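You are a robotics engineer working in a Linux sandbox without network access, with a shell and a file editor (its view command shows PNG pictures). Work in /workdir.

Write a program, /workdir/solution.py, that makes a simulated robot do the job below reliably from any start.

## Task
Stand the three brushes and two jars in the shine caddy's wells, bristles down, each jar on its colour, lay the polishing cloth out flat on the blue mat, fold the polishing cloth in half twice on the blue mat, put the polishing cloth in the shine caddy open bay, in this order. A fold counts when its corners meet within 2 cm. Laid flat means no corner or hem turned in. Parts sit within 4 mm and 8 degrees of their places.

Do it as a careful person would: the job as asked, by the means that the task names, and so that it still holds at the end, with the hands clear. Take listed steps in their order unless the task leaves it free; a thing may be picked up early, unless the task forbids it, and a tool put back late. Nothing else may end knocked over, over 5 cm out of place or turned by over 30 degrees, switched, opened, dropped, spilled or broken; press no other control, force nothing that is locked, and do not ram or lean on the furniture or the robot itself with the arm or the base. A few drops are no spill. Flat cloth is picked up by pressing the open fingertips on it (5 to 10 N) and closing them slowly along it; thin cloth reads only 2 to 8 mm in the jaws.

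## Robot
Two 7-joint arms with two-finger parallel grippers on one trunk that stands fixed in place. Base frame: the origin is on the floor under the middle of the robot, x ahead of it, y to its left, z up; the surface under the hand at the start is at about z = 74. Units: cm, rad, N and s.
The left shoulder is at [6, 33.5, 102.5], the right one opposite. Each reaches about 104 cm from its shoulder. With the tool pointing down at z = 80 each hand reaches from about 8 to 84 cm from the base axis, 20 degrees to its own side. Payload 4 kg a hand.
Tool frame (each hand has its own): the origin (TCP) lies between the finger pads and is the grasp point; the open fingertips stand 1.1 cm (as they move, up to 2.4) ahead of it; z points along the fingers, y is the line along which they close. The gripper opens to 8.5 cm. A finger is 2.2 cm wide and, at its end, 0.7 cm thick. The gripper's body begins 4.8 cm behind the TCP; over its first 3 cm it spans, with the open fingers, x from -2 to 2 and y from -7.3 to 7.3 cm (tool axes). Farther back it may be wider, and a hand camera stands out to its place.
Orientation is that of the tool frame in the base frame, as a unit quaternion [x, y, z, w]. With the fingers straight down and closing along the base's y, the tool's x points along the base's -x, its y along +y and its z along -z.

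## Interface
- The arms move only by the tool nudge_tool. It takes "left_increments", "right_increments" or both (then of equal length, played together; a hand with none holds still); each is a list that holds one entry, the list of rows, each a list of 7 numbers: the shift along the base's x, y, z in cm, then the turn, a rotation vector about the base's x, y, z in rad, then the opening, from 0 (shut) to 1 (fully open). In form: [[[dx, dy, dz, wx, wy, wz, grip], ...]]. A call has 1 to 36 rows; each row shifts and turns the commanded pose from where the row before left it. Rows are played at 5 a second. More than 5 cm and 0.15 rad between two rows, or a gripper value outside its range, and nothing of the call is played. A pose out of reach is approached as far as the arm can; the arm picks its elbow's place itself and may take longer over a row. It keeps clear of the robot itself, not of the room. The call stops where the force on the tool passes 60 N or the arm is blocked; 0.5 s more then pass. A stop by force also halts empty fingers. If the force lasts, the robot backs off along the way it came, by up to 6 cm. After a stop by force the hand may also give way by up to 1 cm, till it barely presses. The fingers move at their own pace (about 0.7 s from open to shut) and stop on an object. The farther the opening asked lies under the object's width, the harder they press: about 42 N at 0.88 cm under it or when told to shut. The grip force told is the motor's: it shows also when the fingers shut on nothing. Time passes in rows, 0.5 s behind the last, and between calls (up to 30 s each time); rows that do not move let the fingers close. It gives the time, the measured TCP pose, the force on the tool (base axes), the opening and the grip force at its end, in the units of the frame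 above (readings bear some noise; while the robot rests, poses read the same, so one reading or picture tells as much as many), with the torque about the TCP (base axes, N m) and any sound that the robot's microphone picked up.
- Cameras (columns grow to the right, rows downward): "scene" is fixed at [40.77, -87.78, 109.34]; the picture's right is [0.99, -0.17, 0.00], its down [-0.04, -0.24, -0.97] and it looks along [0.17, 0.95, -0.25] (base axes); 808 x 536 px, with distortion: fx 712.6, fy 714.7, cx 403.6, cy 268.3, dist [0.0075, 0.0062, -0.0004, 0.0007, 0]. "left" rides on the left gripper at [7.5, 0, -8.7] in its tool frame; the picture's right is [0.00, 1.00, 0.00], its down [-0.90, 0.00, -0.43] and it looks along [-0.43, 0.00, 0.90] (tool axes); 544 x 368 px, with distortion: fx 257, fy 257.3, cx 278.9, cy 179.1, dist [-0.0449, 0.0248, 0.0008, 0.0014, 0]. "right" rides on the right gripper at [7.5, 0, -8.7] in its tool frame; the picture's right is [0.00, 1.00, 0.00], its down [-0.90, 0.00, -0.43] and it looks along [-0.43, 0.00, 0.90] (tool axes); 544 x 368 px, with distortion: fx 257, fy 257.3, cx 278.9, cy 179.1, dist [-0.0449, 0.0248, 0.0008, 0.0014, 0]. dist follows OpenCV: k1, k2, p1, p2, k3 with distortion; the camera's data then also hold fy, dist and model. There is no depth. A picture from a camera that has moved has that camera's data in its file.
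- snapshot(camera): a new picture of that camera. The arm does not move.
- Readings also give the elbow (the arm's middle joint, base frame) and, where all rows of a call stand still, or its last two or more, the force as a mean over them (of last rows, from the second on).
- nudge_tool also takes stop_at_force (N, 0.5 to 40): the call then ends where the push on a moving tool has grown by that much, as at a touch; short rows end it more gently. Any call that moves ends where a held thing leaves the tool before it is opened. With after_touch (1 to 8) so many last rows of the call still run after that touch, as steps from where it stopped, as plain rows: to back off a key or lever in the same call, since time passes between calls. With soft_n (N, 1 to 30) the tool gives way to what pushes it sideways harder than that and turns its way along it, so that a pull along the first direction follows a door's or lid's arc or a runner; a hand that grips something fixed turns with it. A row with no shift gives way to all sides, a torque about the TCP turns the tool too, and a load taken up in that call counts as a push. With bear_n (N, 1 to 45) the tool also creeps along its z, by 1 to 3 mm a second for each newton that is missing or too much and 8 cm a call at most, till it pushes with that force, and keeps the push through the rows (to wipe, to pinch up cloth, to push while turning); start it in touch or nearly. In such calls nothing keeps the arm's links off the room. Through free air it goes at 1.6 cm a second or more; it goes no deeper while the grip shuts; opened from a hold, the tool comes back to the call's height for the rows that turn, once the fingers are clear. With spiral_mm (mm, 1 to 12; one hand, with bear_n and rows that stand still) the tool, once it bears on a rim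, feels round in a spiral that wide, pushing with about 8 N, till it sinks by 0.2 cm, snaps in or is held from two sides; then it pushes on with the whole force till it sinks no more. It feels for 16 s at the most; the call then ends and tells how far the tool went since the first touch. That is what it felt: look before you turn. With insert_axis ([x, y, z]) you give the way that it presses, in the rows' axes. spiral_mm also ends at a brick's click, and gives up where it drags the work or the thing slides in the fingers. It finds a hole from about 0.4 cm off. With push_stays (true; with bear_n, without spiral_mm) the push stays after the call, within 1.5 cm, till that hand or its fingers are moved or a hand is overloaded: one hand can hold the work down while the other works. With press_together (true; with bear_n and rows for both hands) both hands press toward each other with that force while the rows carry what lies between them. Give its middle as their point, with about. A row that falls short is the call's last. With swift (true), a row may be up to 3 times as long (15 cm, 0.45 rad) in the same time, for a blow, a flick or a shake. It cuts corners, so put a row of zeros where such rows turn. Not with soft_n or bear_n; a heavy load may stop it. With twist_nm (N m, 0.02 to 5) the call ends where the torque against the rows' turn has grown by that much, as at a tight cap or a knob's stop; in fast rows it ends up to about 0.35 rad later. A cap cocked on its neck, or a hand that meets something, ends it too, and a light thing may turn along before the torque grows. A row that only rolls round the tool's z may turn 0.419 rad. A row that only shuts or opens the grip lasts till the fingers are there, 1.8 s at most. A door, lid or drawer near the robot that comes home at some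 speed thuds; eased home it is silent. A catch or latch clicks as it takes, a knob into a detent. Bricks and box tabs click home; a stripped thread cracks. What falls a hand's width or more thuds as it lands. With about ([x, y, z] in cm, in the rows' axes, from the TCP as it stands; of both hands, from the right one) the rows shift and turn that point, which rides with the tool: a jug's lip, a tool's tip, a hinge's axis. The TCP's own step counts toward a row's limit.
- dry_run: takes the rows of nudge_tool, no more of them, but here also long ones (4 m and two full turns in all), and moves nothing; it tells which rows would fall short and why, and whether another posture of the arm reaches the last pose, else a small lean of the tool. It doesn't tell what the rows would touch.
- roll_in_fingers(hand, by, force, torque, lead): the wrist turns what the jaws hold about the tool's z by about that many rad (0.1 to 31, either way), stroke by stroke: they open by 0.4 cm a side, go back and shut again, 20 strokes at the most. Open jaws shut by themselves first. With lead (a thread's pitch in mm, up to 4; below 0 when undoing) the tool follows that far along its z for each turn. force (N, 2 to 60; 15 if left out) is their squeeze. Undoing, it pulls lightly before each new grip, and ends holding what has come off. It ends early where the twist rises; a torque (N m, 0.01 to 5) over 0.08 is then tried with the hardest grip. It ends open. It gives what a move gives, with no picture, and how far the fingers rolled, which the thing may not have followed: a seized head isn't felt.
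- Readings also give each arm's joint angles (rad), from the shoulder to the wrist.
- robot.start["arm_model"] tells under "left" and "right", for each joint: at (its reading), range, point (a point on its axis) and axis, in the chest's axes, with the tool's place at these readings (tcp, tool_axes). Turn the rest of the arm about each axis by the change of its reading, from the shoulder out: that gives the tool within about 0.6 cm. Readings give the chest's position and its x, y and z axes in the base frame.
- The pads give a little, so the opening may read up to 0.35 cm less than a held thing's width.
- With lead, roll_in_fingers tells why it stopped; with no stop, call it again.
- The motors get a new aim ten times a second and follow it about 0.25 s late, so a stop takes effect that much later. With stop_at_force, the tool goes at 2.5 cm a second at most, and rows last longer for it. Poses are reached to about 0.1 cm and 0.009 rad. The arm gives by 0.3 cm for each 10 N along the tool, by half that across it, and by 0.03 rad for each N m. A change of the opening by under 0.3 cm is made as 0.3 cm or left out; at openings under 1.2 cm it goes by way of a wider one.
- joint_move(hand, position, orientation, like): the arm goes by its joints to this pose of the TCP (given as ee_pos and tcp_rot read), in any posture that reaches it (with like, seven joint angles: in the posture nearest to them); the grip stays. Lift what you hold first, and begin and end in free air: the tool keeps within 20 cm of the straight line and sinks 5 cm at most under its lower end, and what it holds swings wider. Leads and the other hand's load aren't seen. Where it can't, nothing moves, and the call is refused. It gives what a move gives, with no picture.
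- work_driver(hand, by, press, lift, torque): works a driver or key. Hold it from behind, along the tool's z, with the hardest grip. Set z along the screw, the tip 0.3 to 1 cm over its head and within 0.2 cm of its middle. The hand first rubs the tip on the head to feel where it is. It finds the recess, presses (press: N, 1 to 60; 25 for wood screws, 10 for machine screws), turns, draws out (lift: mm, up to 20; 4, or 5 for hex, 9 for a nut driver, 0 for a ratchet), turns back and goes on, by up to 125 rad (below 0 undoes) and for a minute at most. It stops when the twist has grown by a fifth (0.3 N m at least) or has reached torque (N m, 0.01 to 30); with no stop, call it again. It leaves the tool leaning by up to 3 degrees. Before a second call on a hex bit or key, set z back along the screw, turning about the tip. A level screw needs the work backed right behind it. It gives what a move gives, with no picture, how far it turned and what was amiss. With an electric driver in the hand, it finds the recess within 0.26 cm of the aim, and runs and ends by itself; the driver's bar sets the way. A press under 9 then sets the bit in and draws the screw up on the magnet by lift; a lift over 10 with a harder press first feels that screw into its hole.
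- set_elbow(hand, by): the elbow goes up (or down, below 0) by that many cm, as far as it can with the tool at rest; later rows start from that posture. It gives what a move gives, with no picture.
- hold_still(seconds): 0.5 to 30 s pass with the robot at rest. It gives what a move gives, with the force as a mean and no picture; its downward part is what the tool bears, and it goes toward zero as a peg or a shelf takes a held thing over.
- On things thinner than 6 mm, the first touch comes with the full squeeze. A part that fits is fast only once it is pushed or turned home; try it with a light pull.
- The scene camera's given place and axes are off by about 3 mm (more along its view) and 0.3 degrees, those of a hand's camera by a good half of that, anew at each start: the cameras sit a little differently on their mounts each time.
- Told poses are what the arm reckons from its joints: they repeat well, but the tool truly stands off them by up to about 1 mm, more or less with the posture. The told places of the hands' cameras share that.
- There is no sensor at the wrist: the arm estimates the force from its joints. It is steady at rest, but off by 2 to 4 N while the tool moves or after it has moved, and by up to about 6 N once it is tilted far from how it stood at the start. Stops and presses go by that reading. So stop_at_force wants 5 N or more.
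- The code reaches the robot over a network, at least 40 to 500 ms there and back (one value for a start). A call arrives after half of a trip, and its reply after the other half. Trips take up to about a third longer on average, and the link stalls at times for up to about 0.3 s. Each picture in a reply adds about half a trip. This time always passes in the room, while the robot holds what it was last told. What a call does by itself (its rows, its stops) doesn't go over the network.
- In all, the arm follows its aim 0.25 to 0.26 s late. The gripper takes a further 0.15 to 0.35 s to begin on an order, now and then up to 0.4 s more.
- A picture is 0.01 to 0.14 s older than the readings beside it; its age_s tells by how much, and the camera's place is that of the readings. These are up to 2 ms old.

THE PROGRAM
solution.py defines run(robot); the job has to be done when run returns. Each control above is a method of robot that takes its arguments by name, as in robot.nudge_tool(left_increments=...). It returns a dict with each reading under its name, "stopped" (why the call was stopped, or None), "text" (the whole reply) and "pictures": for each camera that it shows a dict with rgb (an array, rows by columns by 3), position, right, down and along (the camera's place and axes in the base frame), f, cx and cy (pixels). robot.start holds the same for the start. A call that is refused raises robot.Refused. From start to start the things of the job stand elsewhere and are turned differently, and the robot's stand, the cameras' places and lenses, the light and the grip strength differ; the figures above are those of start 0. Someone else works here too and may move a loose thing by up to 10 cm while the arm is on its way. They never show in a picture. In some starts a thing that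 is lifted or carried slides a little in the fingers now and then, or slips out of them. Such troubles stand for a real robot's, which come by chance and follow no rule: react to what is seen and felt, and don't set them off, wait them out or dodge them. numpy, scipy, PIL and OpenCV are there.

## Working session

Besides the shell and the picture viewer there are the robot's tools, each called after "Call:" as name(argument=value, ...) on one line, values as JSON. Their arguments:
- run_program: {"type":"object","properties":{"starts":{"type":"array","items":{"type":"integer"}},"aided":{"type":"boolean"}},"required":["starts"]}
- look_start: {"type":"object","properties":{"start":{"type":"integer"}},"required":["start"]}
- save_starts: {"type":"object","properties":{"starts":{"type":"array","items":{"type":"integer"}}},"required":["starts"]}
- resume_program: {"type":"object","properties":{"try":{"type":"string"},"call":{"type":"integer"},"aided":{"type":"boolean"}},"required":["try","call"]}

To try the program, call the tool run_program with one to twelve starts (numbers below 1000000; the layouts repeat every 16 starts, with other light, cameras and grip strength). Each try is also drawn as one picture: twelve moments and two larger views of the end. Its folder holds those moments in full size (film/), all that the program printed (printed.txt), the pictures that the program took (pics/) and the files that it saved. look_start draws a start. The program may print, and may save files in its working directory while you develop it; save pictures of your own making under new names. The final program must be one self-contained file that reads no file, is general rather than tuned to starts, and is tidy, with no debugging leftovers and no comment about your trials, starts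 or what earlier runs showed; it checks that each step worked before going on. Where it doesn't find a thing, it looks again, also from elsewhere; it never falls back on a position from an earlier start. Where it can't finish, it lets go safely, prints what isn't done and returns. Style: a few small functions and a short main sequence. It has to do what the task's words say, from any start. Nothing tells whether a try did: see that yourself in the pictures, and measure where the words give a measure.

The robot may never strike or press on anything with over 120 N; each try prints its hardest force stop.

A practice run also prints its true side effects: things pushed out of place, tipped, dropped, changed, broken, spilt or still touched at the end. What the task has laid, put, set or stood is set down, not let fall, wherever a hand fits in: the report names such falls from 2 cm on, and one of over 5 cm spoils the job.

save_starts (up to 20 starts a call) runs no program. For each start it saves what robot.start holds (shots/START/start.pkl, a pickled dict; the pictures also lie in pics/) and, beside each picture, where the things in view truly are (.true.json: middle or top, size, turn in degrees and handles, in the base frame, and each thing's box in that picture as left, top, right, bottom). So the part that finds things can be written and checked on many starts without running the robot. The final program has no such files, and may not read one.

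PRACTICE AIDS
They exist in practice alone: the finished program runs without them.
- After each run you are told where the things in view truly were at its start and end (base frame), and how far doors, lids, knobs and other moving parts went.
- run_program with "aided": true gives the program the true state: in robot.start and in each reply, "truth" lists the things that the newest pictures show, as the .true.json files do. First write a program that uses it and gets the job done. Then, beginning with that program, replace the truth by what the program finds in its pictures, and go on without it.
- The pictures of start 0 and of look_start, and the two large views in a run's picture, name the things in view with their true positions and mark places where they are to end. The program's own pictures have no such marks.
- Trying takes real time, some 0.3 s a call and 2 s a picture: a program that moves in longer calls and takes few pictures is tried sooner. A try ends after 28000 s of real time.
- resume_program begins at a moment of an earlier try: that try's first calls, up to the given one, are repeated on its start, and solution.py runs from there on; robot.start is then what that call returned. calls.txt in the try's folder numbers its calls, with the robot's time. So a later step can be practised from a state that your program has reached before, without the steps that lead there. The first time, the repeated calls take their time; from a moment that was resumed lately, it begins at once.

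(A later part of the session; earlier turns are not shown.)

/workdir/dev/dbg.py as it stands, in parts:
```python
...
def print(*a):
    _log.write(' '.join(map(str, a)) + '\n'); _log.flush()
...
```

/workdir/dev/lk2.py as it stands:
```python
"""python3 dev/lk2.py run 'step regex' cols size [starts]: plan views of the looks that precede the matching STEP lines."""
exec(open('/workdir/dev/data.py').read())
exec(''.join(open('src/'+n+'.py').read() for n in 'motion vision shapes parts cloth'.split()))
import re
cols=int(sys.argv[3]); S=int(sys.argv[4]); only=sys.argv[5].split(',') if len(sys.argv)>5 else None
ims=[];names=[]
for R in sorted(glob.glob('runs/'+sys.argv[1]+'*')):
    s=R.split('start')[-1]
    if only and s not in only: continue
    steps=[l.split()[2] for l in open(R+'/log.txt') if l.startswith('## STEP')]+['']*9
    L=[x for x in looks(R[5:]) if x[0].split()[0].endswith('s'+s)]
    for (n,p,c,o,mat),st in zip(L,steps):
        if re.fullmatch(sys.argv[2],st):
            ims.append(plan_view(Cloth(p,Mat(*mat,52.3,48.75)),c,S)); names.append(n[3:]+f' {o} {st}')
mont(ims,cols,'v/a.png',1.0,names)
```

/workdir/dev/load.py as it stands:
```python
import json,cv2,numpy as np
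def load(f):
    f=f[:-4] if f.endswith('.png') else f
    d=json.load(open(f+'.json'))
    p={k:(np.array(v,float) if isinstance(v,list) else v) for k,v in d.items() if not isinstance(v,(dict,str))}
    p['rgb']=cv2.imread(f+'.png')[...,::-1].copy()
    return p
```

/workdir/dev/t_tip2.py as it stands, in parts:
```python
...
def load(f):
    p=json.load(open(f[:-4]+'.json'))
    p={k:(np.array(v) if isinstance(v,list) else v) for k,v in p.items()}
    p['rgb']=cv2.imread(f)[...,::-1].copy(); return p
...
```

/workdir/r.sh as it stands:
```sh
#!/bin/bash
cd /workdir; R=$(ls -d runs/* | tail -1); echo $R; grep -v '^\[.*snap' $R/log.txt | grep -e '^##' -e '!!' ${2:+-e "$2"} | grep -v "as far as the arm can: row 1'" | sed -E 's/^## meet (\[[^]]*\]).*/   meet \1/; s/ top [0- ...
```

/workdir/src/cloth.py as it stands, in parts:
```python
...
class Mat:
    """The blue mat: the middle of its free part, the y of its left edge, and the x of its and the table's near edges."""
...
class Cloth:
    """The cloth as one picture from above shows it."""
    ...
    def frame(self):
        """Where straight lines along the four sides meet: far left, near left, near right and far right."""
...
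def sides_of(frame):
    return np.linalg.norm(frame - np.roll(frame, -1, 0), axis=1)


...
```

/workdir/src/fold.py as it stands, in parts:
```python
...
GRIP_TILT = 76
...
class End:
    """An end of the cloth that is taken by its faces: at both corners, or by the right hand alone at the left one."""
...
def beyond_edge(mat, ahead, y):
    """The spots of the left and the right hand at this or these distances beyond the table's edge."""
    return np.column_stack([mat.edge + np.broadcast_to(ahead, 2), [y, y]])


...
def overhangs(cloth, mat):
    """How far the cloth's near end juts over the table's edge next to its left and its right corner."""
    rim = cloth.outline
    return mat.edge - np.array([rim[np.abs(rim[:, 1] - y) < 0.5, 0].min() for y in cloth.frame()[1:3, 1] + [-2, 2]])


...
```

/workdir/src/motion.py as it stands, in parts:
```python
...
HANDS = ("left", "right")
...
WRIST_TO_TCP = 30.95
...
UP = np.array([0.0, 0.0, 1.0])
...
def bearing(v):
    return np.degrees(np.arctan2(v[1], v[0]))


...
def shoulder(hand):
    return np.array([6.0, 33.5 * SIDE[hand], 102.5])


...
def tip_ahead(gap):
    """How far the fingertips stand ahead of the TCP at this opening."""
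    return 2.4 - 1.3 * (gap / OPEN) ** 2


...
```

Call:
resume_program(try="103_start36", call=197, aided=true)

```text
start 36: the program ran to its end; ended at 549 s after 24 calls; force stops 0; side effects: none; picture: runs/104_start36/film.png
truly, at the start (base frame, cm): black cream jar middle [65.2, -13.6, 76.9], turned 0.0 degrees; brown cream jar middle [57.4, -13.6, 76.9], turned 0.0 degrees; dauber brush middle [71.8, -13.3, 78.7], turned -90.0 degrees; dauber brush middle [71.8, -21.3, 78.7], turned -90.0 degrees; shine brush middle [61.2, -21.3, 76.8], turned 0.0 degrees; polishing cloth middle [77.2, 4.6, 76.1], its own corners [[70.2, 12.6, 77.3], [68.8, 5.5, 74.2], [83.0, 1.4, 74.2], [86.7, 10.9, 76.1]], 25% lying open; blue mat top [70.8, 13.0, 74.1], turned -90.0 degrees; shine caddy open bay top [64.3, -17.3, 74.8], turned 0.0 degrees; navy cream jar middle [57.3, 36.3, 76.1], turned -90.0 degrees; suede brush middle [68.3, 36.3, 76.0], turned -2.0 degrees; thumb nut middle [55.8, -31.2, 74.7], turned -90.0 degrees; brown carton right bottom flap middle [58.3, 50.5, 74.5], turned to -0.0 degrees (shut 90.0, open 0.0); spacer middle [55.8, -36.8, 75.7], turned -90.0 degrees; thumb nut middle [62.0, -31.2, 74.7], turned -90.0 degrees; lace box middle [81.0, 36.3, 75.3], turned 2.0 degrees; brown carton back bottom flap middle [57.9, 54.0, 75.2], turned to 0.0 degrees (shut 90.0, open 0.0)
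truly, at the end (base frame, cm): black cream jar middle [78.4, -11.7, 76.9], turned -1.0 degrees; brown cream jar middle [85.7, -11.7, 76.9], turned 0.0 degrees; dauber brush middle [78.3, -17.5, 78.7], turned -85.0 degrees; dauber brush middle [85.6, -17.5, 78.7], turned -90.0 degrees; shine brush middle [81.8, -23.4, 76.8], turned 0.0 degrees; polishing cloth middle [68.7, 12.6, 74.3], its own corners [[55.0, 27.9, 74.2], [87.1, 22.3, 74.2], [82.4, -2.6, 75.4], [50.3, 3.5, 75.3]], 100% lying open; blue mat top [70.8, 13.0, 74.1], turned -90.0 degrees; shine caddy open bay top [64.4, -17.3, 74.8], turned 0.0 degrees; thumb nut middle [55.8, -31.2, 74.7], turned -90.0 degrees; thumb nut middle [62.0, -31.2, 74.7], turned -90.0 degrees; spacer middle [55.8, -36.8, 75.7], turned -90.0 degrees; spacer middle [62.0, -36.8, 75.7], turned -90.0 degrees; thumb nut middle [68.2, -31.2, 74.7], turned -90.0 degrees; shine caddy middle [71.0, -17.3, 75.4], turned 0.0 degrees; spacer middle [68.2, -36.8, 75.7], turned -90.0 degrees; navy cream jar middle [57.3, 36.3, 76.1], turned -90.0 degrees
truly, parts that move: brown carton right bottom flap turns from 90 (shut) to 0 (open) degrees: -0 at the start, -0 to -0 on the way, -0 at the end; brown carton back bottom flap turns from 90 (shut) to 0 (open) degrees: 0 at the start, 0 to 0 on the way, 0 at the end; brown carton right wall turns from 90 (shut) to 0 (open) degrees: 2 at the start, 2 to 2 on the way, 2 at the end; brown carton back wall turns from 90 (shut) to 0 (open) degrees: 178 at the start, 178 to 178 on the way, 178 at the end; brown carton right top flap turns from 90 (shut) to 0 (open) degrees: -0 at the start, -0 to -0 on the way, -0 at the end; brown carton back top flap turns from 90 (shut) to 0 (open) degrees: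 0 at the start, 0 to 0 on the way, 0 at the end
```

```bash
cd /workdir; ./r.sh 30; tail -3 $(ls -d runs/* | tail -1)/log.txt | cut -c1-100; grep -o 't=[0-9./]*' $(ls -d runs/* | tail -1)/log.txt | tr '\n' ' '; python3 dev/lk2.py 104 '.*' 3 450
```

```text
runs/104_start36
## mat [70.74 13.2 ] 31.0 53.0 48.74
## look {} [[54.9, 26.3, 74.2], [87.1, 25.1, 74.2], [85.8, 1.7, 75.8], [53.9, 2.6, 75.4]] open 0.94 edges [32.2 23.5 31.9 23.8]
## flat? [70.3 13.9] [31.8 24.4 31.6 24.3] [0.6 0.3 0.1 0.3] 0.2 -1.7 771
## look {} [[54.8, 26.0, 74.2], [87.4, 25.4, 74.2], [86.6, 0.7, 75.4], [54.5, 0.9, 75.3]] open 0.97 edges [32.6 24.7 32.1 25.1]
## flat? [70.6 13.3] [32.2 25.5 32.  25.1] [0.5 0.2 0.3 0.3] 0.3 -2.1 810
## look {} [[55.0, 27.9, 74.2], [87.1, 22.3, 74.2], [82.4, -2.6, 75.4], [50.3, 3.5, 75.3]] open 1.0 edges [32.6 25.4 32.7 24.9]
## flat? [68.5 12.7] [32.4 25.  32.8 25.8] [0.3 0.  0.4 0. ] 0.2 2.4 829
[24] snap scene
## look {} [[55.0, 27.9, 74.2], [87.1, 22.3, 74.2], [82.4, -2.6, 75.4], [50.3, 3.5, 75.3]] open 1.0 
## flat? [68.5 12.7] [32.4 25.  32.8 25.8] [0.3 0.  0.4 0. ] 0.2 2.4 829
t=441.8/5 t=450.0/16 t=458.3/28 t=466.6/39 t=474.8/51 t=483.1/61 t=486.4/65 t=489.1/67 t=491.6/69 t=496.6/74 t=505.1/84 t=513.5/96 t=521.6/107 t=529.7/121 t=537.9/131 t=541.8/136 t=544.3/138 t=547.4/140 
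```

View /workdir/v/a.png

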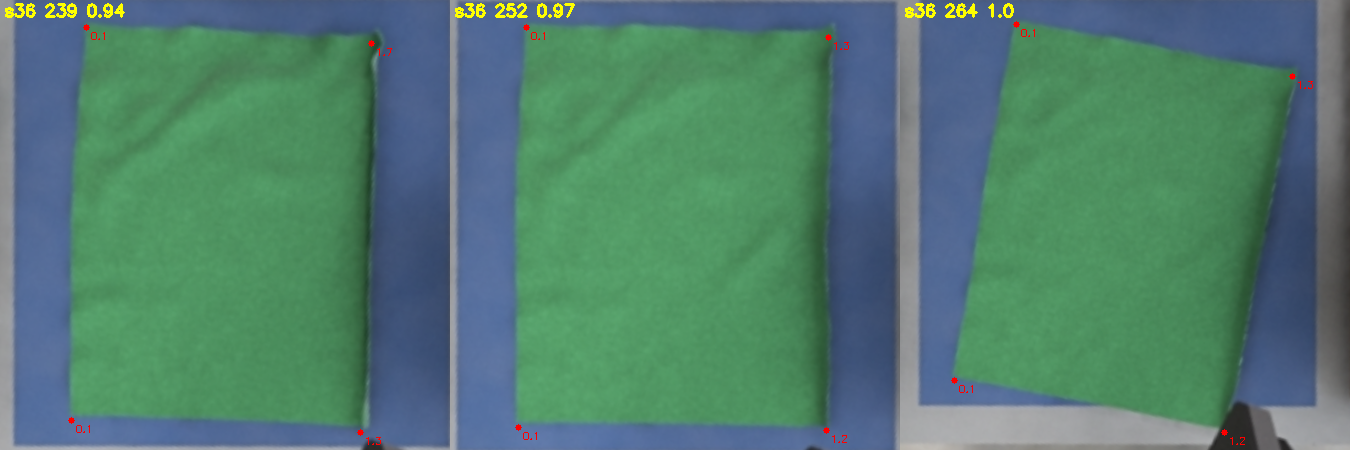

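```bash
cd /workdir; cat > dev/t_jut.py <<'E'
exec(open('/workdir/dev/data.py').read())
exec(''.join(open('src/'+n+'.py').read() for n in 'motion vision shapes parts cloth fold'.split()))
ims=[];names=[]
for R in sorted(glob.glob('runs/'+sys.argv[1]+'*')):
    files=sorted([x for x in glob.glob(R+'/pics/*.png') if '000_' not in x],key=lambda x:int(os.path.basename(x).split('_')[0]))
    lines=open(R+'/log.txt').read().split('\n'); snaps=[]; off=len(files)-sum('] snap ' in x for x in lines); L0=None
    for l in lines:
        m=re.match(r'\[(\d+)\] snap (\w+)',l)
        if m: snaps.append(m.group(2))
        m=re.match(r'## mat \[\s*(\S+)\s+(\S+)\s*\] (\S+) (\S+) (\S+) .*?\[\s*(\S+?)\s*,\s+(\S+?)\s*\]',l)
        if m: v=list(map(float,m.groups())); mat=Mat(v[:2],*v[2:5]); sh=np.array(v[5:])
        if l.startswith('## overhang'):
            k=len(snaps)-1
            while snaps[k]=='scene': k-=1
            p=load(files[k+off]); p['position']=p['position']+sh@[p['right'],p['down']]
            c=Cloth(p,mat); f=c.frame(); s=sides_of(f)
            if L0 is None: L0=s[[0,2]]; print(R[-2:],'length',L0.round(1))
            print('   seen',overhangs(c,mat).round(1),'far-based',(L0-(f[[0,3],0]-mat.edge)).round(1),'with 32.7',(32.7-(f[[0,3],0]-mat.edge)).round(1),'yaw',round(bearing(f[0]+f[3]-f[1]-f[2]),1),'y',f[1:3,1].round(1))
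        if l.startswith('## meet gripped') or l.startswith('## meet failed'):
            if L0 is not None: print('  ',l[3:130]); L0=None; break
E
python3 dev/t_jut.py 103; for s in 34 37 40 41 43; do grep -E '^## (meet (f1|f2|down)|box|juts|lower)' runs/103_start$s/log.txt | cut -c1-170; done
```

```text
34 length [32.8 32.5]
   seen [-6.8 -5.5] far-based [-7.  -5.4] with 32.7 [-7.1 -5.2] yaw -2.6 y [17.5 -7.9]
   seen [0.3 1.1] far-based [0.5 0.6] with 32.7 [0.4 0.9] yaw -0.4 y [16.1 -9.4]
   seen [2.  1.6] far-based [2.  1.3] with 32.7 [1.9 1.5] yaw 1.7 y [ 15.3 -10.2]
   meet gripped [[47.7, -10.3, 76.3], [79.5, -8.7, 75.2], [79.3, 15.9, 74.3], [47.3, 14.4, 76.3]] open 0.96
37 length [32.6 31.8]
   seen [-5.5 -5.5] far-based [-5.6 -5.5] with 32.7 [-5.5 -4.6] yaw -0.8 y [16.8 -8.1]
   seen [0.8 0.9] far-based [0.6 0.1] with 32.7 [0.8 1. ] yaw 0.6 y [16.5 -9.1]
   seen [1.7 1.5] far-based [1.5 0.9] with 32.7 [1.7 1.8] yaw 0.9 y [16.4 -9.3]
   meet gripped [[79.4, -9.0, 75.0], [47.9, -9.1, 76.4], [47.7, 15.4, 76.2], [79.3, 16.3, 74.2]] open 0.97
38 length [32.4 32.1]
   seen [-4.  -4.4] far-based [-3.9 -4.6] with 32.7 [-3.5 -3.9] yaw 0.7 y [15.7 -9.8]
   seen [0.9 0.6] far-based [1.  0.3] with 32.7 [1.3 0.9] yaw 0.7 y [16.2 -9.5]
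   seen [1.3 1.1] far-based [1.9 1.8] with 32.7 [2.2 2.4] yaw -0.4 y [16.6 -9. ]
   seen [1.4 1. ] far-based [2.4 2.4] with 32.7 [2.7 3. ] yaw -0.9 y [16.7 -8.8]
   seen [1.6 1.2] far-based [2.8 3.3] with 32.7 [3.2 3.9] yaw -1.7 y [17.1 -8.5]
   meet failed [[48.9, -7.8, 70.2], [76.5, -9.6, 74.8], [77.9, 15.7, 75.2], [47.7, 17.5, 72.0]] open 0.93
40 length [31.9 32.4]
   seen [-5.5 -7.2] far-based [-5.4 -7.3] with 32.7 [-4.6 -7. ] yaw 3.4 y [16.4 -9.1]
   seen [1.6 0.9] far-based [0.8 0.9] with 32.7 [1.6 1.2] yaw 0.7 y [18.6 -7.2]
   seen [1.8 1.5] far-based [1.1 1.9] with 32.7 [1.9 2.2] yaw -0.8 y [19.1 -6.6]
   meet gripped [[48.0, 18.3, 76.2], [79.3, 18.5, 74.8], [79.3, -6.8, 74.4], [47.3, -5.9, 76.3]] open 0.97
41 length [32.1 32.3]
   seen [-5.6 -5.3] far-based [-5.7 -5.5] with 32.7 [-5.1 -5.1] yaw 0.5 y [16.9 -8.3]
   seen [0.7 2.2] far-based [0.5 2. ] with 32.7 [1.1 2.4] yaw -2.8 y [16.9 -8.4]
   seen [1.9 2. ] far-based [1.5 1.7] with 32.7 [2.1 2.1] yaw 0.5 y [15.4 -9.9]
   meet gripped [[47.5, -9.6, 76.5], [78.2, -9.1, 75.2], [79.4, 15.4, 74.2], [47.9, 14.7, 76.1]] open 0.98
42 length [32.1 32.4]
   seen [-6.2 -4.3] far-based [-6.4 -4.1] with 32.7 [-5.8 -3.8] yaw -3.1 y [17.4 -7.9]
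   seen [1.3 0.6] far-based [1.4 1.4] with 32.7 [2.  1.7] yaw 1.3 y [ 14.9 -10.5]
   seen [1.6 1. ] far-based [1.9 2.7] with 32.7 [2.5 3. ] yaw -0.4 y [15.7 -9.7]
   seen [1.7 1.4] far-based [2.3 3.7] with 32.7 [2.9 4. ] yaw -1.8 y [16.3 -9.1]
   seen [1.4 1.1] far-based [2.5 4.3] with 32.7 [3.1 4.6] yaw -2.6 y [16.6 -8.9]
   meet failed [[78.0, 15.0, 74.2], [47.7, 16.7, 71.7], [48.0, -8.4, 69.5], [75.6, -10.1, 74.4]] open 0.9
43 length [32.5 32.2]
   seen [-6.4 -4.6] far-based [-6.5 -4.3] with 32.7 [-6.3 -3.8] yaw -2.3 y [17.5 -7.7]
   seen [1.3 1.5] far-based [1.1 1. ] with 32.7 [1.3 1.5] yaw 1.7 y [15.3 -9.9]
   seen [1.7 1.7] far-based [1.4 1.3] with 32.7 [1.6 1.9] yaw 1.9 y [ 15.1 -10. ]
   meet gripped [[79.5, -9.0, 74.7], [48.1, -9.4, 76.3], [48.2, 15.0, 76.1], [79.0, 15.9, 74.2]] open 0.96
## lowered [ 0.06  0.09 -0.13] [ 1.3 -1.6  2.7]
## lowered [-0.03 -0.06  0.1 ] [2.7 1.1 2.2]
## lowered [0.03 0.04 1.63] [2.1 0.2 1.5]
## lowered [0.07 0.1  0.01] [2.7 0.7 2. ]
## lowered [ 0.04 -0.01  0.04] [ 1.8 -1.5  1.5]
## juts [1.4  2.05] sides [20.9 -4. ]
## meet down 10=2.4 32=2.7 [[46.9, -4.4, 76.3], [46.5, -4.2, 73.9], [47.2, 20.8, 73.8], [47.5, 20.3, 76.4]] open 0.49
## meet f1 10=0.9 32=0.5 [[46.4, -4.6, 74.5], [46.6, -4.3, 73.7], [47.1, 20.7, 73.9], [47.3, 20.4, 74.3]] open 0.51
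## box f1 [55.1  8.1] [16.1 25.3 16.3 26.4] [0.2 0.3 0.1 0.5] [16.5 26.6] 418 [[63.4, 21.0], [47.3, 21.0], [46.7, -4.3], [62.9, -5.4]]
## lower -4.3999999999999915 -4.799999999999997
## lowered [ 0.04  0.09 -0.23] [-0.4  0.6  3.8]
## lowered [ 0.05  0.04 -0.26] [1.  1.6 0.9]
## lowered [ 0.02  0.04 -0.28] [-0.7  3.2  4.2]
## lowered [0.01 0.02 0.01] [-0.7  2.9  1.4]
## lowered [-0.03 -0.05  0.  ] [0.2 2.5 0.3]
## juts [2.95 2.75] sides [19.3 -6.1]
## juts [1.4 1.8] sides [19.4 -5.8]
## meet down 10=2.4 32=1.4 [[47.3, -6.4, 74.0], [47.4, -5.9, 76.3], [47.8, 18.6, 76.3], [47.2, 18.9, 75.1]] open 0.51
## meet f1 10=0.7 32=0.5 [[47.3, -6.3, 74.0], [47.4, -5.6, 74.0], [47.5, 19.2, 74.7], [47.1, 19.0, 74.8]] open 0.51
## box f1 [55.6  6.8] [16.4 25.6 16.2 26.5] [0.5 0.4 0.1 0.2] [16.5 26.8] 424 [[63.6, 20.1], [47.2, 19.6], [47.7, -6.1], [63.9, -6.4]]
## lower -6.299999999999997 -6.799999999999994
## meet down2 10=0.7 20=3.6 21=3.0 30=3.6 31=3.1 32=0.5 [[47.3, -6.3, 73.9], [47.6, -5.7, 74.1], [48.7, -4.4, 76.6], [48.4, -4.6, 76.9]] open 0.25
## meet f2 10=0.6 20=1.8 21=1.2 30=1.8 31=1.4 32=0.7 [[47.4, -6.3, 73.6], [47.6, -5.8, 73.8], [47.9, -5.0, 74.7], [48.4, -5.5, 74.9]] open 0.26
## box f2 [56.   0.2] [16.6 12.9 16.6 12.9] [0.4 0.5 0.3 0.5] [13.  16.8] 212 [[64.3, 6.7], [47.7, 6.7], [47.7, -6.2], [64.3, -6.2]]
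## lowered [ 0.07 -0.07 -0.1 ] [-0.5 -0.7  4.7]
## lowered [ 0.05  0.02 -0.39] [-1.7 -0.6  4.4]
## lowered [ 0.04 -0.03 -0.15] [-1.5 -1.   1.1]
## lowered [-0.    0.05  0.07] [-0.3  0.5  2.2]
## lowered [-0.05 -0.05  0.1 ] [-1.1 -1.   2.5]
## juts [2.25 1.1 ] sides [18.8 -7.2]
## juts [2.25 1.5 ] sides [19.2 -6.7]
## meet down 10=3.3 32=2.6 [[47.0, 18.3, 76.3], [46.7, 18.8, 73.1], [47.1, -6.6, 74.0], [47.0, -5.9, 76.5]] open 0.49
## meet f1 10=2.1 32=0.9 [[46.3, 18.3, 74.6], [46.9, 18.9, 72.7], [47.4, -6.6, 73.1], [47.0, -6.2, 73.8]] open 0.5
## box f1 [55.1  6.5] [15.2 25.5 16.4 26.3] [0.2 0.1 0.6 0.4] [16.4 26.5] 411 [[62.6, 19.8], [47.4, 19.0], [47.0, -6.5], [63.4, -6.5]]
## lower -6.599999999999994 -6.399999999999999
## meet down2 10=0.4 20=4.1 21=4.2 30=3.4 31=3.5 32=0.9 [[48.2, -5.7, 77.0], [48.2, -6.0, 77.2], [47.5, -7.0, 73.2], [47.2, -6.6, 73.9]] open 0.26
## meet f2 10=1.4 20=1.3 21=2.2 30=0.7 31=1.7 32=0.9 [[47.6, -6.1, 74.1], [48.1, -6.6, 75.3], [47.5, -7.0, 73.2], [47.1, -6.6, 73.9]] open 0.26
## box f2 [54.9  0. ] [16.4 12.7 16.  13. ] [0.2 0.3 0.4 0.3] [13.  16.8] 208 [[62.6, 7.0], [46.2, 5.8], [47.4, -6.9], [63.5, -5.9]]
## lowered [-0.    0.06 -0.32] [-3.3 -0.2  5.7]
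## lowered [ 0.01  0.04 -0.23] [-1.7 -0.1  1.2]
## lowered [ 0.    0.02 -0.35] [-2.4 -1.3  5.1]
## lowered [0.05 0.08 0.19] [-1.4 -0.2  3.8]
## lowered [-0.01 -0.04  0.07] [-1.2 -0.8  2. ]
## juts [2.45 1.5 ] sides [18.4 -7.4]
## meet down 10=3.3 32=3.3 [[47.7, -6.9, 76.7], [48.3, -6.2, 73.5], [46.4, 18.1, 73.1], [47.0, 17.5, 76.3]] open 0.51
## meet f1 10=1.3 32=1.0 [[47.8, -7.0, 74.4], [48.3, -6.2, 73.5], [46.4, 18.1, 73.1], [46.7, 18.1, 74.1]] open 0.51
## box f1 [55.  6.] [16.1 25.5 16.3 25.7] [0.1 0.5 0.7 0.2] [16.4 26. ] 413 [[62.4, 19.2], [46.4, 18.3], [47.5, -7.1], [63.7, -6.5]]
## lower -6.699999999999996 -6.599999999999998
## meet down2 10=1.2 20=3.6 21=4.1 30=3.6 31=3.9 32=0.8 [[47.8, -6.5, 74.3], [48.4, -5.8, 73.5], [48.9, -5.5, 77.6], [49.3, -4.9, 77.2]] open 0.25
## meet f2 10=1.2 20=0.9 21=1.7 30=1.1 31=1.5 32=0.7 [[47.8, -6.5, 74.2], [48.4, -5.8, 73.4], [48.2, -6.4, 75.0], [48.8, -6.4, 74.7]] open 0.26
## box f2 [55.8 -0.5] [16.7 12.7 17.  12.8] [0.4 0.3 0.7 0.8] [13.1 17. ] 212 [[64.0, 5.7], [47.4, 5.9], [47.4, -6.7], [64.3, -7.1]]
## lowered [-0.03  0.06 -0.29] [-1.   0.1  3.1]
## lowered [0.01 0.07 0.03] [0.9 1.9 0.1]
## lowered [ 0.08  0.06 -0.35] [ 0.6 -0.5  3.2]
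## lowered [ 0.06  0.08 -0.03] [ 0.   0.1 -0.1]
## lowered [ 0.01 -0.01  0.07] [ 0.4 -0.3  1.8]
## juts [2.9  2.45] sides [19.4 -6.2]
## juts [1.5 1.8] sides [19.7 -5.9]
## meet down 10=3.2 32=1.7 [[47.2, -5.8, 73.2], [47.6, -5.4, 76.3], [47.9, 19.0, 76.3], [47.1, 19.4, 74.8]] open 0.49
## meet f1 10=1.3 32=0.3 [[47.1, -5.7, 73.5], [47.4, -5.6, 74.8], [47.4, 19.5, 74.7], [47.1, 19.4, 74.7]] open 0.49
## box f1 [55.3  7. ] [16.5 25.6 16.  26.2] [0.2 0.4 0.1 0.3] [16.5 26.5] 421 [[63.5, 20.0], [46.9, 19.9], [47.5, -5.7], [63.5, -6.2]]
## lower -6.100000000000001 -6.699999999999996
## meet down2 10=1.3 20=3.8 21=2.6 30=3.8 31=2.6 32=0.6 [[47.1, -5.8, 73.5], [47.5, -5.7, 74.7], [48.2, -4.6, 76.9], [47.8, -5.0, 77.2]] open 0.26
## meet f2 10=0.9 20=1.4 21=0.6 30=1.4 31=0.6 32=0.2 [[47.2, -5.8, 73.3], [47.5, -5.8, 74.1], [48.0, -5.8, 74.4], [47.9, -5.6, 74.5]] open 0.26
## box f2 [55.5  0.5] [16.9 13.  16.4 12.8] [0.4 0.4 0.3 0.5] [13.1 17.1] 213 [[63.8, 6.9], [47.0, 7.0], [47.5, -5.9], [63.8, -5.9]]
```

```bash
cd /workdir; tail -22 runs/103_start43/log.txt | cut -c1-330; echo; tail -14 runs/103_start34/log.txt | cut -c1-330
```

```text
[245] t=502.4/984 r p=[50.12, -26.99, 102.25] a=[30, 30, 0] f=[0.3, -0.5, -0.3] gap=8.52 e=[9, -34, 144] q=[-0.2, 0.1, -0.1, 2.0, -0.5, 0.7, 0.9]
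[246] t=504.3/986 l p=[46.43, 4.4, 110.15] a=[-20, 30, 0] f=[0.6, 3.0, 0.0] gap=8.52 e=[9, 30, 144] q=[0.9, 0.1, 0.2, 1.7, 0.2, 0.8, -0.5]
[247] snap left
## STEP f2
[248] snap scene
## meet f2 10=0.9 20=1.4 21=0.6 30=1.4 31=0.6 32=0.2 [[47.2, -5.8, 73.3], [47.5, -5.8, 74.1], [48.0, -5.8, 74.4], [47.9, -5.6, 74.5]] open 0.26
## box f2 [55.5  0.5] [16.9 13.  16.4 12.8] [0.4 0.4 0.3 0.5] [13.1 17.1] 213 [[63.8, 6.9], [47.0, 7.0], [47.5, -5.9], [63.8, -5.9]]
[249] t=506.0/989
   !! ['left hand out of reach, approached as far as the arm can: row 1']
[250] t=507.0/990
   !! ['right hand out of reach, approached as far as the arm can: row 1']
[251] t=512.6/995 l p=[45.98, 6.47, 80.92] a=[-90, 48, 60] f=[1.1, 1.6, 2.0] gap=6.84 e=[43, 51, 108] q=[-0.4, 1.5, -0.7, 2.5, 0.5, -1.2, 2.2] r p=[47.18, -5.21, 82.85] a=[90, 22, -56] f=[0.7, -1.1, -1.5] gap=6.8 e=[36, -17, 128] q=[0.5, 0.9, -0.3, 2.5, -0.4, -1.4, 1.5]
   !! ['right hand out of reach, approached as far as the arm can: row 17 (row 17: joint 4 at its end (1 is at the shoulder); sh']
[252] t=514.9/997
   !! ['left hand out of reach, approached as far as the arm can: row 1']
[253] t=515.9/998
   !! ['right hand out of reach, approached as far as the arm can: row 1']
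[254] t=517.0/999 l p=[45.33, 6.44, 80.08] a=[-90, 48, 63] f=[0.8, 1.4, 0.5] gap=6.84 e=[46, 30, 114] q=[0.1, 1.3, -0.1, 2.5, 0.7, -1.7, 1.7] r p=[47.03, -5.2, 82.64] a=[91, 22, -57] f=[0.4, -1.2, -1.8] gap=6.8 e=[40, -21, 125] q=[0.3, 1.0, -0.6, 2.5, -0.4, -1.5, 1.7]
   !! ['right hand out of reach, approached as far as the arm can: row 1 (row 1: joint 4 at its end (1 is at the shoulder); shor']
## FAILED the hands cannot get there
[255] snap scene
## meet failed 10=0.9 20=1.4 21=0.6 30=1.4 31=0.6 32=0.2 [[47.2, -5.8, 73.3], [47.5, -5.8, 74.1], [48.0, -5.8, 74.4], [47.9, -5.6, 74.5]] open 0.26

## meet top 10=0.9 32=0.5 [[47.0, -4.5, 74.6], [47.0, -4.1, 73.8], [48.5, 8.7, 84.3], [48.4, 8.6, 83.8]] open 0.29
[346] snap left
## lower -4.3999999999999915 -4.799999999999997
[347] t=666.5/1737 l p=[61.45, 6.1, 84.26] a=[0, 25, 4] f=[-1.8, 2.9, 0.8] gap=0.21 e=[46, 35, 116] q=[3.1, -1.3, 1.7, 1.6, 1.7, 1.5, -1.5] r p=[46.54, 6.72, 82.49] a=[-4, 77, 11] f=[4.8, -0.3, 1.3] gap=0.25 e=[6, 6, 119] q=[1.6, 1.2, 0.4, 1.9, -1.5, -1.0, -0.1]
   !! ['left hand out of reach, approached as far as the arm can: row 2 (row 2: joint 1 at its end (1 is at the shoulder); short']
[348] t=667.4/1741
   !! ['left hand out of reach, approached as far as the arm can: row 1']
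[349] t=668.8/1749
   !! ['right hand out of reach, approached as far as the arm can: row 1']
[350] t=669.7/1754 l p=[61.41, 6.0, 84.09] a=[0, 25, 4] f=[-1.3, 2.9, -0.8] gap=0.21 e=[47, 35, 114] q=[3.1, -1.3, 1.6, 1.6, 1.8, 1.6, -1.5] r p=[46.54, 5.92, 82.0] a=[-6, 77, 17] f=[4.2, 0.3, 0.1] gap=0.25 e=[14, 5, 120] q=[1.4, 1.1, 0.1, 1.9, -1.4, -1.2, -0.2]
   !! ['left hand out of reach, approached as far as the arm can: row 1 (row 1: joint 1 at its end (1 is at the shoulder); short']
## FAILED the hands cannot get there
[351] snap scene
## meet failed 10=0.9 32=0.6 [[47.0, -4.5, 74.6], [47.0, -4.1, 73.8], [48.5, 5.4, 83.1], [48.3, 5.5, 82.5]] open 0.29
```

```bash
cd /workdir; grep -n -E 'untwist|refused' runs/103_start*/log.txt | cut -c1-150; sed -n '/meet down 10/,/meet top/p' runs/103_start34/log.txt | grep -E '^\[.* l p|##' | sed -E 's/ f=\[[^]]*\]//g; s/ r p=.*//' | cut -c1-170; echo; grep -h -B1 -A1 'left the tool' runs/103_start3{2,5,8}/log.txt | sed -E 's/ (f|e|q)=\[[^]]*\]//g' | cut -c1-210 | head -20
```

```text
runs/103_start36/log.txt:255:## untwist right [0.054, 0.794, -0.689, 1.126, -2.135, -0.908, 2.224]
runs/103_start37/log.txt:534:## untwist left [-2.916, -0.4, -1.974, 1.827, -0.949, 1.244, 1.796]
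runs/103_start39/log.txt:467:## untwist right [0.305, 0.11, 0.447, 2.002, 2.494, -0.733, -2.662]
runs/103_start40/log.txt:228:## untwist right [-0.26, 0.785, -0.88, 1.253, -2.08, -0.852, 2.334]
runs/103_start40/log.txt:367:## untwist left [-2.908, -0.398, -1.962, 1.829, -0.953, 1.251, 1.794]
runs/103_start43/log.txt:156:## untwist right [0.293, 0.808, 0.948, 1.052, 2.297, -1.166, -2.602]
runs/103_start43/log.txt:322:## untwist left [-0.857, 0.478, -0.36, 1.731, 2.461, -1.318, -0.642]
## meet down 10=2.4 32=2.7 [[46.9, -4.4, 76.3], [46.5, -4.2, 73.9], [47.2, 20.8, 73.8], [47.5, 20.3, 76.4]] open 0.49
[324] t=625.5/1602 l p=[46.61, 20.69, 76.74] a=[-90, 48, 70] gap=1.48 e=[32, 66, 105] q=[2.2, -1.5, 2.7, 2.4, 1.3, -0.9, 2.1]
[325] t=628.2/1611 l p=[43.24, 20.67, 77.8] a=[-90, 48, 70] gap=1.48 e=[29, 68, 104] q=[2.1, -1.5, 2.7, 2.4, 1.3, -0.9, 2.2]
[326] t=630.9/1613 l p=[47.84, 24.68, 94.52] a=[-90, 48, 15] gap=1.48 e=[20, 68, 122] q=[1.9, -1.1, 1.6, 2.0, 0.4, 0.7, 1.4]
[328] t=636.1/1619 l p=[46.48, 11.67, 110.13] a=[-20, 30, 0] gap=8.51 e=[7, 34, 145] q=[1.4, -0.0, 0.8, 1.8, 0.2, 0.8, -0.3]
## STEP f1
## meet f1 10=0.9 32=0.5 [[46.4, -4.6, 74.5], [46.6, -4.3, 73.7], [47.1, 20.7, 73.9], [47.3, 20.4, 74.3]] open 0.51
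## box f1 [55.1  8.1] [16.1 25.3 16.3 26.4] [0.2 0.3 0.1 0.5] [16.5 26.6] 418 [[63.4, 21.0], [47.3, 21.0], [46.7, -4.3], [62.9, -5.4]]
[331] t=638.6/1624 l p=[49.89, 33.32, 102.06] a=[-30, 30, 0] gap=8.51 e=[9, 43, 143] q=[1.7, -0.3, 1.8, 2.0, -0.1, 0.7, 0.7]
## w 8.51 0.25 juts [1.5 2.2] sides [21.1 -4.5]
## meet gripped 10=0.9 32=0.3 [[46.4, -4.6, 74.4], [46.6, -4.3, 73.6], [47.8, 20.6, 76.3], [47.9, 20.3, 76.3]] open 0.5
[338] t=653.9/1666 l p=[61.73, 20.02, 83.65] a=[0, 25, 0] gap=3.25 e=[33, 34, 135] q=[3.1, -0.7, 2.7, 1.8, 1.1, 0.4, -1.2]
[339] t=655.5/1673 l p=[61.75, 20.07, 80.14] a=[0, 25, 0] gap=3.25 e=[35, 34, 133] q=[3.1, -0.8, 2.7, 1.9, 1.3, 0.4, -1.4]
[340] t=658.8/1688 STOP l p=[61.74, 20.08, 76.9] a=[0, 25, 0] gap=3.25 e=[39, 41, 127] q=[2.9, -1.0, 2.3, 1.9, 1.7, 0.7, -1.6]
[341] t=660.8/1701 l p=[61.78, 18.61, 76.95] a=[0, 25, 0] gap=0.25 e=[40, 40, 127] q=[2.9, -1.0, 2.3, 1.9, 1.6, 0.7, -1.6]
## w [0.25]
[342] t=661.5/1705 l p=[61.67, 18.54, 78.2] a=[0, 25, 0] gap=0.21 e=[39, 40, 127] q=[2.9, -0.9, 2.3, 1.9, 1.6, 0.7, -1.6]
## meet pinched 10=0.8 32=0.3 [[46.9, -4.3, 74.4], [47.0, -3.9, 73.7], [47.8, 20.6, 76.3], [47.9, 20.3, 76.4]] open 0.46
[344] t=665.2/1728 l p=[61.47, 7.72, 84.73] a=[0, 25, 0] gap=0.21 e=[40, 34, 127] q=[3.1, -1.0, 2.1, 1.7, 1.4, 1.0, -1.5]
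## meet top 10=0.9 32=0.5 [[47.0, -4.5, 74.6], [47.0, -4.1, 73.8], [48.5, 8.7, 84.3], [48.4, 8.6, 83.8]] open 0.29

[236] t=494.3/1014 STOP l p=[83.77, 15.82, 77.28] a=[-5, 40, 0] gap=0.0
   !! ['stopped in row 1 (left hand): the held thing left the tool; the commanded pose is now the measured one']
## w l 0.0
--
[351] t=673.0/1468 STOP l p=[80.62, 27.13, 77.2] a=[2, 40, 0] gap=0.0
   !! ['stopped in row 1 (left hand): the held thing left the tool; the commanded pose is now the measured one']
## w l 0.0
--
[235] t=448.1/859 STOP l p=[54.74, 15.86, 77.36] a=[-90, 25, 0] gap=0.0
   !! ['stopped in row 1 (left hand): the held thing left the tool; the commanded pose is now the measured one']
## w l 0.0
```

```bash
cd /workdir; grep -E '^##' runs/103_start33/log.txt | sed -n '/dropped/,/parts done/p' | grep -E 'trouble|stand up|fits|close|lowered|seated|short|spiral|width' | sed 's/^## //' | cut -c1-150 | head -48; cat src/shapes.py | sed -n '95,147p'
```

```text
trouble dropped
close [ 62.06 -17.31  74.65   0.  ] 1.0 err [ 0.26 -0.01 -0.25] yaw -4.0 tilt 1
width 4.76
lowered [-0.01 -0.07  0.15] [-1.8 -2.6 -3.7]
fits [(0.39, [82.8, -13.9, 74.5, 0.0], 180), (0.31, [70.0, -26.6, 74.6, 94.1], 90), (0.06, [56.1, -32.7, 74.5, -86.8], 90)]
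fits [(0.1, [72.7, -4.2, 74.9, 60.9], 90), (-0.83, [55.1, -27.5, 74.2, 0.0], 180), (-0.08, [58.8, -41.2, 75.6, 0.6], 45), (0.46, [82.8, -13.9, 74.6, 0
stand up jar [ 82.81 -13.92  74.56   0.  ] 180 yaw 0.0 lean 19.0 33 err [ 0.31 -0.02 -0.04] yaw 5.0 tilt 37
short [0.02 0.04 2.36]
trouble the fingers met something on their way to the jar
fits [(0.43, [82.8, -13.9, 74.5, 0.0], 180), (0.34, [70.0, -26.6, 74.5, 93.9], 90), (-0.01, [51.4, -11.5, 75.2, 0.0], 180), (0.01, [54.5, -32.2, 73.6,
fits [(0.43, [82.8, -13.9, 74.8, 0.0], 180), (0.07, [72.7, -4.3, 74.9, -119.4], 90), (0.08, [63.4, -26.6, 74.8, 95.9], 65), (-0.99, [62.5, -41.3, 76.9
fits [(0.43, [82.7, -13.9, 74.6, -131.9], 25)]
fits [(0.27, [53.6, -15.9, 74.5, -11.8], 45), (0.36, [70.0, -26.7, 74.5, 94.1], 90), (-0.59, [53.5, -27.2, 74.7, -89.3], 65), (-0.93, [36.9, -5.0, 74.
fits [(0.32, [53.8, -27.2, 74.7, -84.0], 65), (0.36, [70.2, -26.4, 74.1, 4.3], 90), (0.02, [69.3, -3.6, 73.6, 0.0], 180), (-0.98, [37.1, -18.9, 75.8, 
trouble the jar was not found
fits [(0.36, [82.3, -13.8, 74.6, -120.2], 90), (0.4, [53.8, -27.2, 74.5, -82.0], 65), (0.31, [70.0, -26.6, 74.4, 94.3], 90), (-0.0, [56.1, -33.3, 74.0
fits [(-0.99, [60.6, -33.0, 74.2, -154.6], 45), (0.07, [72.5, -5.0, 75.9, 48.2], 45), (0.19, [63.1, -26.6, 74.7, -84.5], 65)]
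fits [(0.46, [82.8, -13.9, 74.4, 0.0], 180)]
stand up jar [ 82.83 -13.87  74.37   0.  ] 180 yaw 0.0 lean 19.0 33 err [ 0.33  0.03 -0.23] yaw 5.0 tilt 37
short [-0.23 -0.33  2.55]
trouble the fingers met something on their way to the jar
fits [(0.47, [82.8, -13.9, 74.4, 0.0], 180), (0.33, [53.8, -27.2, 74.6, -84.0], 65), (0.31, [70.0, -26.7, 74.7, 94.2], 90), (0.05, [54.0, -33.5, 74.4,
stand up jar [ 82.82 -13.9   74.44   0.  ] 180 yaw 0.0 lean 19.0 33 err [ 0.32  0.   -0.16] yaw 5.0 tilt 37
short [ 0.04 -0.    2.14]
trouble the fingers met something on their way to the jar
fits [(0.47, [82.8, -13.9, 74.4, 0.0], 180), (0.3, [70.1, -26.6, 74.3, 94.4], 90), (0.38, [52.8, -15.7, 74.1, -175.9], 90), (-0.07, [51.9, -11.9, 74.9
stand up jar [ 82.82 -13.88  74.4    0.  ] 180 yaw 0.0 lean 19.0 33 err [ 0.32  0.02 -0.2 ] yaw 5.0 tilt 37
short [-0.07  0.05  2.27]
trouble the fingers met something on their way to the jar
fits [(0.29, [82.2, -14.4, 74.4, -61.6], 25), (0.37, [52.7, -15.7, 74.1, -175.9], 90), (0.33, [70.0, -26.6, 74.4, 94.2], 90), (0.02, [54.7, -33.5, 74.
fits [(-0.99, [51.6, -35.7, 75.1, 154.6], 65), (0.09, [72.7, -4.2, 74.9, -118.9], 90), (-0.85, [56.7, -27.7, 75.3, 94.0], 90)]
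fits [(0.39, [82.6, -13.9, 74.5, -131.8], 25), (0.19, [61.0, -15.5, 74.9, 94.9], 65)]
fits [(0.19, [53.3, -15.8, 74.9, -12.3], 25), (-0.58, [53.5, -27.2, 74.8, -88.8], 65), (-0.85, [50.5, -15.2, 74.0, 103.5], 25), (0.32, [70.0, -26.6, 7
fits [(0.34, [53.8, -27.2, 74.7, -83.7], 65), (0.29, [70.2, -26.4, 74.0, 4.4], 90), (-0.79, [50.4, -18.2, 75.9, -94.5], 65), (0.01, [70.3, -3.1, 74.5,
trouble the jar was not found
fits [(0.35, [82.2, -14.4, 74.5, -62.0], 25), (0.35, [52.7, -15.7, 74.0, -175.7], 90), (0.34, [70.1, -26.6, 74.3, 94.2], 90), (0.05, [56.5, -32.6, 74.
fits [(0.56, [82.6, -13.9, 75.1, 10.9], 25), (-0.9, [54.4, -33.5, 74.5, 90.3], 65), (-0.37, [62.6, -27.2, 72.6, 94.2], 90), (0.06, [72.7, -4.6, 76.1, 
stand up jar [ 82.57 -13.94  75.07  10.93] 25 yaw 10.932354351634842 lean 16.33666598258182 9 err [ 0.07 -0.04  0.47] yaw 15.9 tilt 37
short [ 0.07 -0.44  1.36]
width 4.76
close [ 61.03 -21.18  74.62   0.  ] 1.0 err [ 0.23 -0.08 -0.28] yaw 13.0 tilt 1
width 4.76
lowered [-0.03  0.07  0.11] [ 0.5 -0.9 -2.6]
seated? dauber brush [-0.02  0.01  0.    0.  ] 0.87
seated? shine brush [-0.35 -0.15  0.    0.38] 0.83
seated? dauber brush [-0.13 -0.04  0.    0.  ] 0.72
seated? jar [ 0.11 -0.13  0.    0.  ] 1.0
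seated? jar [-0.02  0.06  0.    0.  ] 1.0

    def fit(self, pictures, pose, reach=0.5, level=False):
        """The pose that best explains the edges near a guess, and the share of the edge points that agree."""
        pose = np.array(pose, float)
        for span in (reach, 0.6 * reach, 0.2, 0.15, 0.15):
            rates, offset, weight = map(np.concatenate, zip(*[self.measure(picture, pose, span) for picture in pictures]))
            rates[:, 2] *= not level
            change = least_squares(lambda d: np.r_[weight * (rates @ d - offset), 0.1 * d], np.zeros(4),
                                   loss="cauchy", f_scale=span / 4).x
            pose += change
        return pose, np.mean((weight > 0.5) & (np.abs(rates @ change - offset) < 0.09))

    def find(self, pictures, feet, middle, count=1, half=(27, 20), level=False):
        """Fitted poses with their agreement, the best first and no two at one place."""
        low, high = np.subtract(middle[:2], half), np.add(middle[:2], half)
        return distinct([self.fit(pictures, pose, 3 * self.cell, level)
                         for foot in feet for pose in self.search(pictures[0], foot, low, high, count)])


def apart(pose, others, distance):
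    return all(np.linalg.norm(pose[:2] - other[:2]) > distance for other in others)


def distinct(fits):
    found = []
    for pose, agreement in sorted(fits, key=lambda fit: -fit[1]):
        if apart(pose, [other for other, _ in found], 2.5):
            found.append((pose, agreement))
    return found


JAR_WELLS, DAUBER_WELLS, BRUSH_SLOT = [(7.4, 5.6), (14.6, 5.6)], [(14.6, -0.2), (7.4, -0.2)], (11.0, -6.0)
BAY_MIDDLE, BAY_LONG, BAY_WIDE = -6.65, 21.3, 16.8
CADDY_HEIGHT, CADDY_FLOOR = 2.8, 0.8

CADDY = Shape([1, 0, -0.6], oblong(0, 0, 36, 18.2, 2.8, 2.8) + oblong(*BRUSH_SLOT, 10.2, 3.8, 2.8, 2.8, -1)
              + sum((circle(*well, 2.5, 2.8, 2.8, -1) for well in JAR_WELLS), [])
              + sum((circle(*well, 1.6, 2.8, 2.8, -1) for well in DAUBER_WELLS), []), 0.1, 0.3, range(-90, 91, 2))
JAR = Shape([0, 1, 0], circle(0, 0, 1.93, 4.2, 4.2) + circle(0, 0, 1.68, 4.2, 4.2, -1), 0.08, 0.08)
DAUBER = Shape([0, 1, 0], circle(0, 0, 1.5, 1.5, 2.6) + circle(0, 0, 0.87, 7.0, 7.0), 0.1, 0.1)
BRUSH = Shape([1, -2, 1], oblong(0, 0, 10, 3.6, 2.2, 3.5), 0.15, 0.2, range(-90, 90, 4))


def tipped_shapes(tint, profile, tilts, contrast):
    """(shape, tilt, height of the middle) of a round thing at each of the tilts."""
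    outlines = [leaning(profile, tilt) for tilt in tilts]
    return [(Shape(tint, edges, contrast, 0.2, range(-180, 180, 12) if tilt % 180 else (0,)), tilt, middle)
            for tilt, (edges, middle) in zip(tilts, outlines)]


TIPPED_JARS = tipped_shapes([0, -1, 0], [(0, 2.3), (0.2, 2.4), (4.0, 2.4), (4.2, 2.3)], (90, 65, 45, 25, 180), 0.25)
TIPPED_DAUBERS = tipped_shapes([0, 1, 0], [(1.45, 1.5), (2.7, 1.5), (3.3, 0.75), (6.4, 0.78), (7.1, 0.87), (7.6, 0.7), (7.8, 0.3)],
                               (98, 112, 70, 84, 40, 55, 15, 27), 0.1)
```

```bash
cd /workdir; cp src/fold.py dev/fold_v10.py; cat > dev/t_wrist.py <<'E'
exec(''.join(open('src/'+n+'.py').read() for n in 'motion vision shapes parts cloth fold'.split()))
mat=Mat([70.8,3],21,52.3,48.75)
def dist(p): return {h:np.linalg.norm(p[h][0]-WRIST_TO_TCP*p[h][1].apply(UP)-shoulder(h)) for h in p}
for width,layers,ys in ((13,4,(-3,-1,1,4,8)),(25.5,1,(0,3,6,13))):
  for rl in (22,16) if layers==4 else (5,):
    for y in ys:
        end=End(width,HANDS); end.lean['right']=rl; wide=4.4+0.6*layers
        def pose(ahead, lower, gap, tilt=76):
            lead = 2.4 - tip_ahead(gap) + gap / 2 * np.cos(np.radians(GRIP_TILT))
            return end.pose(beyond_edge(mat, ahead + lead, y), lower + 0.47 * gap, tilt, 0, gap)
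        out=[]
        for stops in ([(4,15,wide,35),(-1,4,wide,55),(-3.6,1,wide,66),(-3.7,-3,wide,76)],[(7,13,wide,40),(4,5,wide,76),(-3.6,1,wide,80),(-3.7,-3,wide,76)]):
            d=[dist(pose(*s)) for a,b in zip(stops,stops[1:]) for s in np.linspace(a,b,9)]
            out.append([round(min(x[h] for x in d),1) for h in HANDS])
        lift=[(0.3,2.2,76),(2.5,7,60),(8,15,25)]; lift2=[(0.3,2.2,76),(4,5,70),(9,11,45),(13,21,15)]
        for L in (lift,lift2):
            d=[dist(end.pose(beyond_edge(mat,s[0],y),s[1],s[2])) for a,b in zip(L,L[1:]) for s in np.linspace(a,b,9)]
            out.append([round(min(x[h] for x in d),1) for h in HANDS])
        print(width,rl,y,np.array(out).tolist())
E
python3 dev/t_wrist.py
```

```text
13 22 -3 [[25.7, 21.0], [28.1, 24.7], [28.0, 22.9], [30.0, 25.0]]
13 22 -1 [[25.2, 22.3], [27.6, 25.8], [27.5, 24.1], [29.6, 26.1]]
13 22 1 [[24.8, 23.7], [27.3, 27.0], [27.2, 25.4], [29.3, 27.3]]
13 22 4 [[24.6, 25.9], [27.1, 29.0], [27.0, 27.5], [29.0, 29.3]]
13 22 8 [[24.8, 29.2], [27.3, 31.9], [27.2, 30.5], [29.2, 32.1]]
13 16 -3 [[25.7, 22.5], [28.1, 26.0], [28.0, 24.2], [30.0, 26.0]]
13 16 -1 [[25.2, 24.0], [27.6, 27.3], [27.5, 25.6], [29.6, 27.3]]
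13 16 1 [[24.8, 25.6], [27.3, 28.7], [27.2, 27.0], [29.3, 28.7]]
13 16 4 [[24.6, 28.0], [27.1, 30.9], [27.0, 29.4], [29.0, 30.9]]
13 16 8 [[24.8, 31.4], [27.3, 34.0], [27.2, 32.6], [29.2, 34.1]]
25.5 5 0 [[24.6, 24.2], [27.4, 27.1], [27.0, 25.7], [29.1, 27.4]]
25.5 5 3 [[24.9, 26.7], [27.7, 29.3], [27.4, 28.0], [29.4, 29.6]]
25.5 5 6 [[25.7, 29.2], [28.4, 31.7], [28.0, 30.5], [30.0, 31.9]]
25.5 5 13 [[28.5, 35.5], [31.0, 37.5], [30.7, 36.5], [32.5, 37.7]]
```

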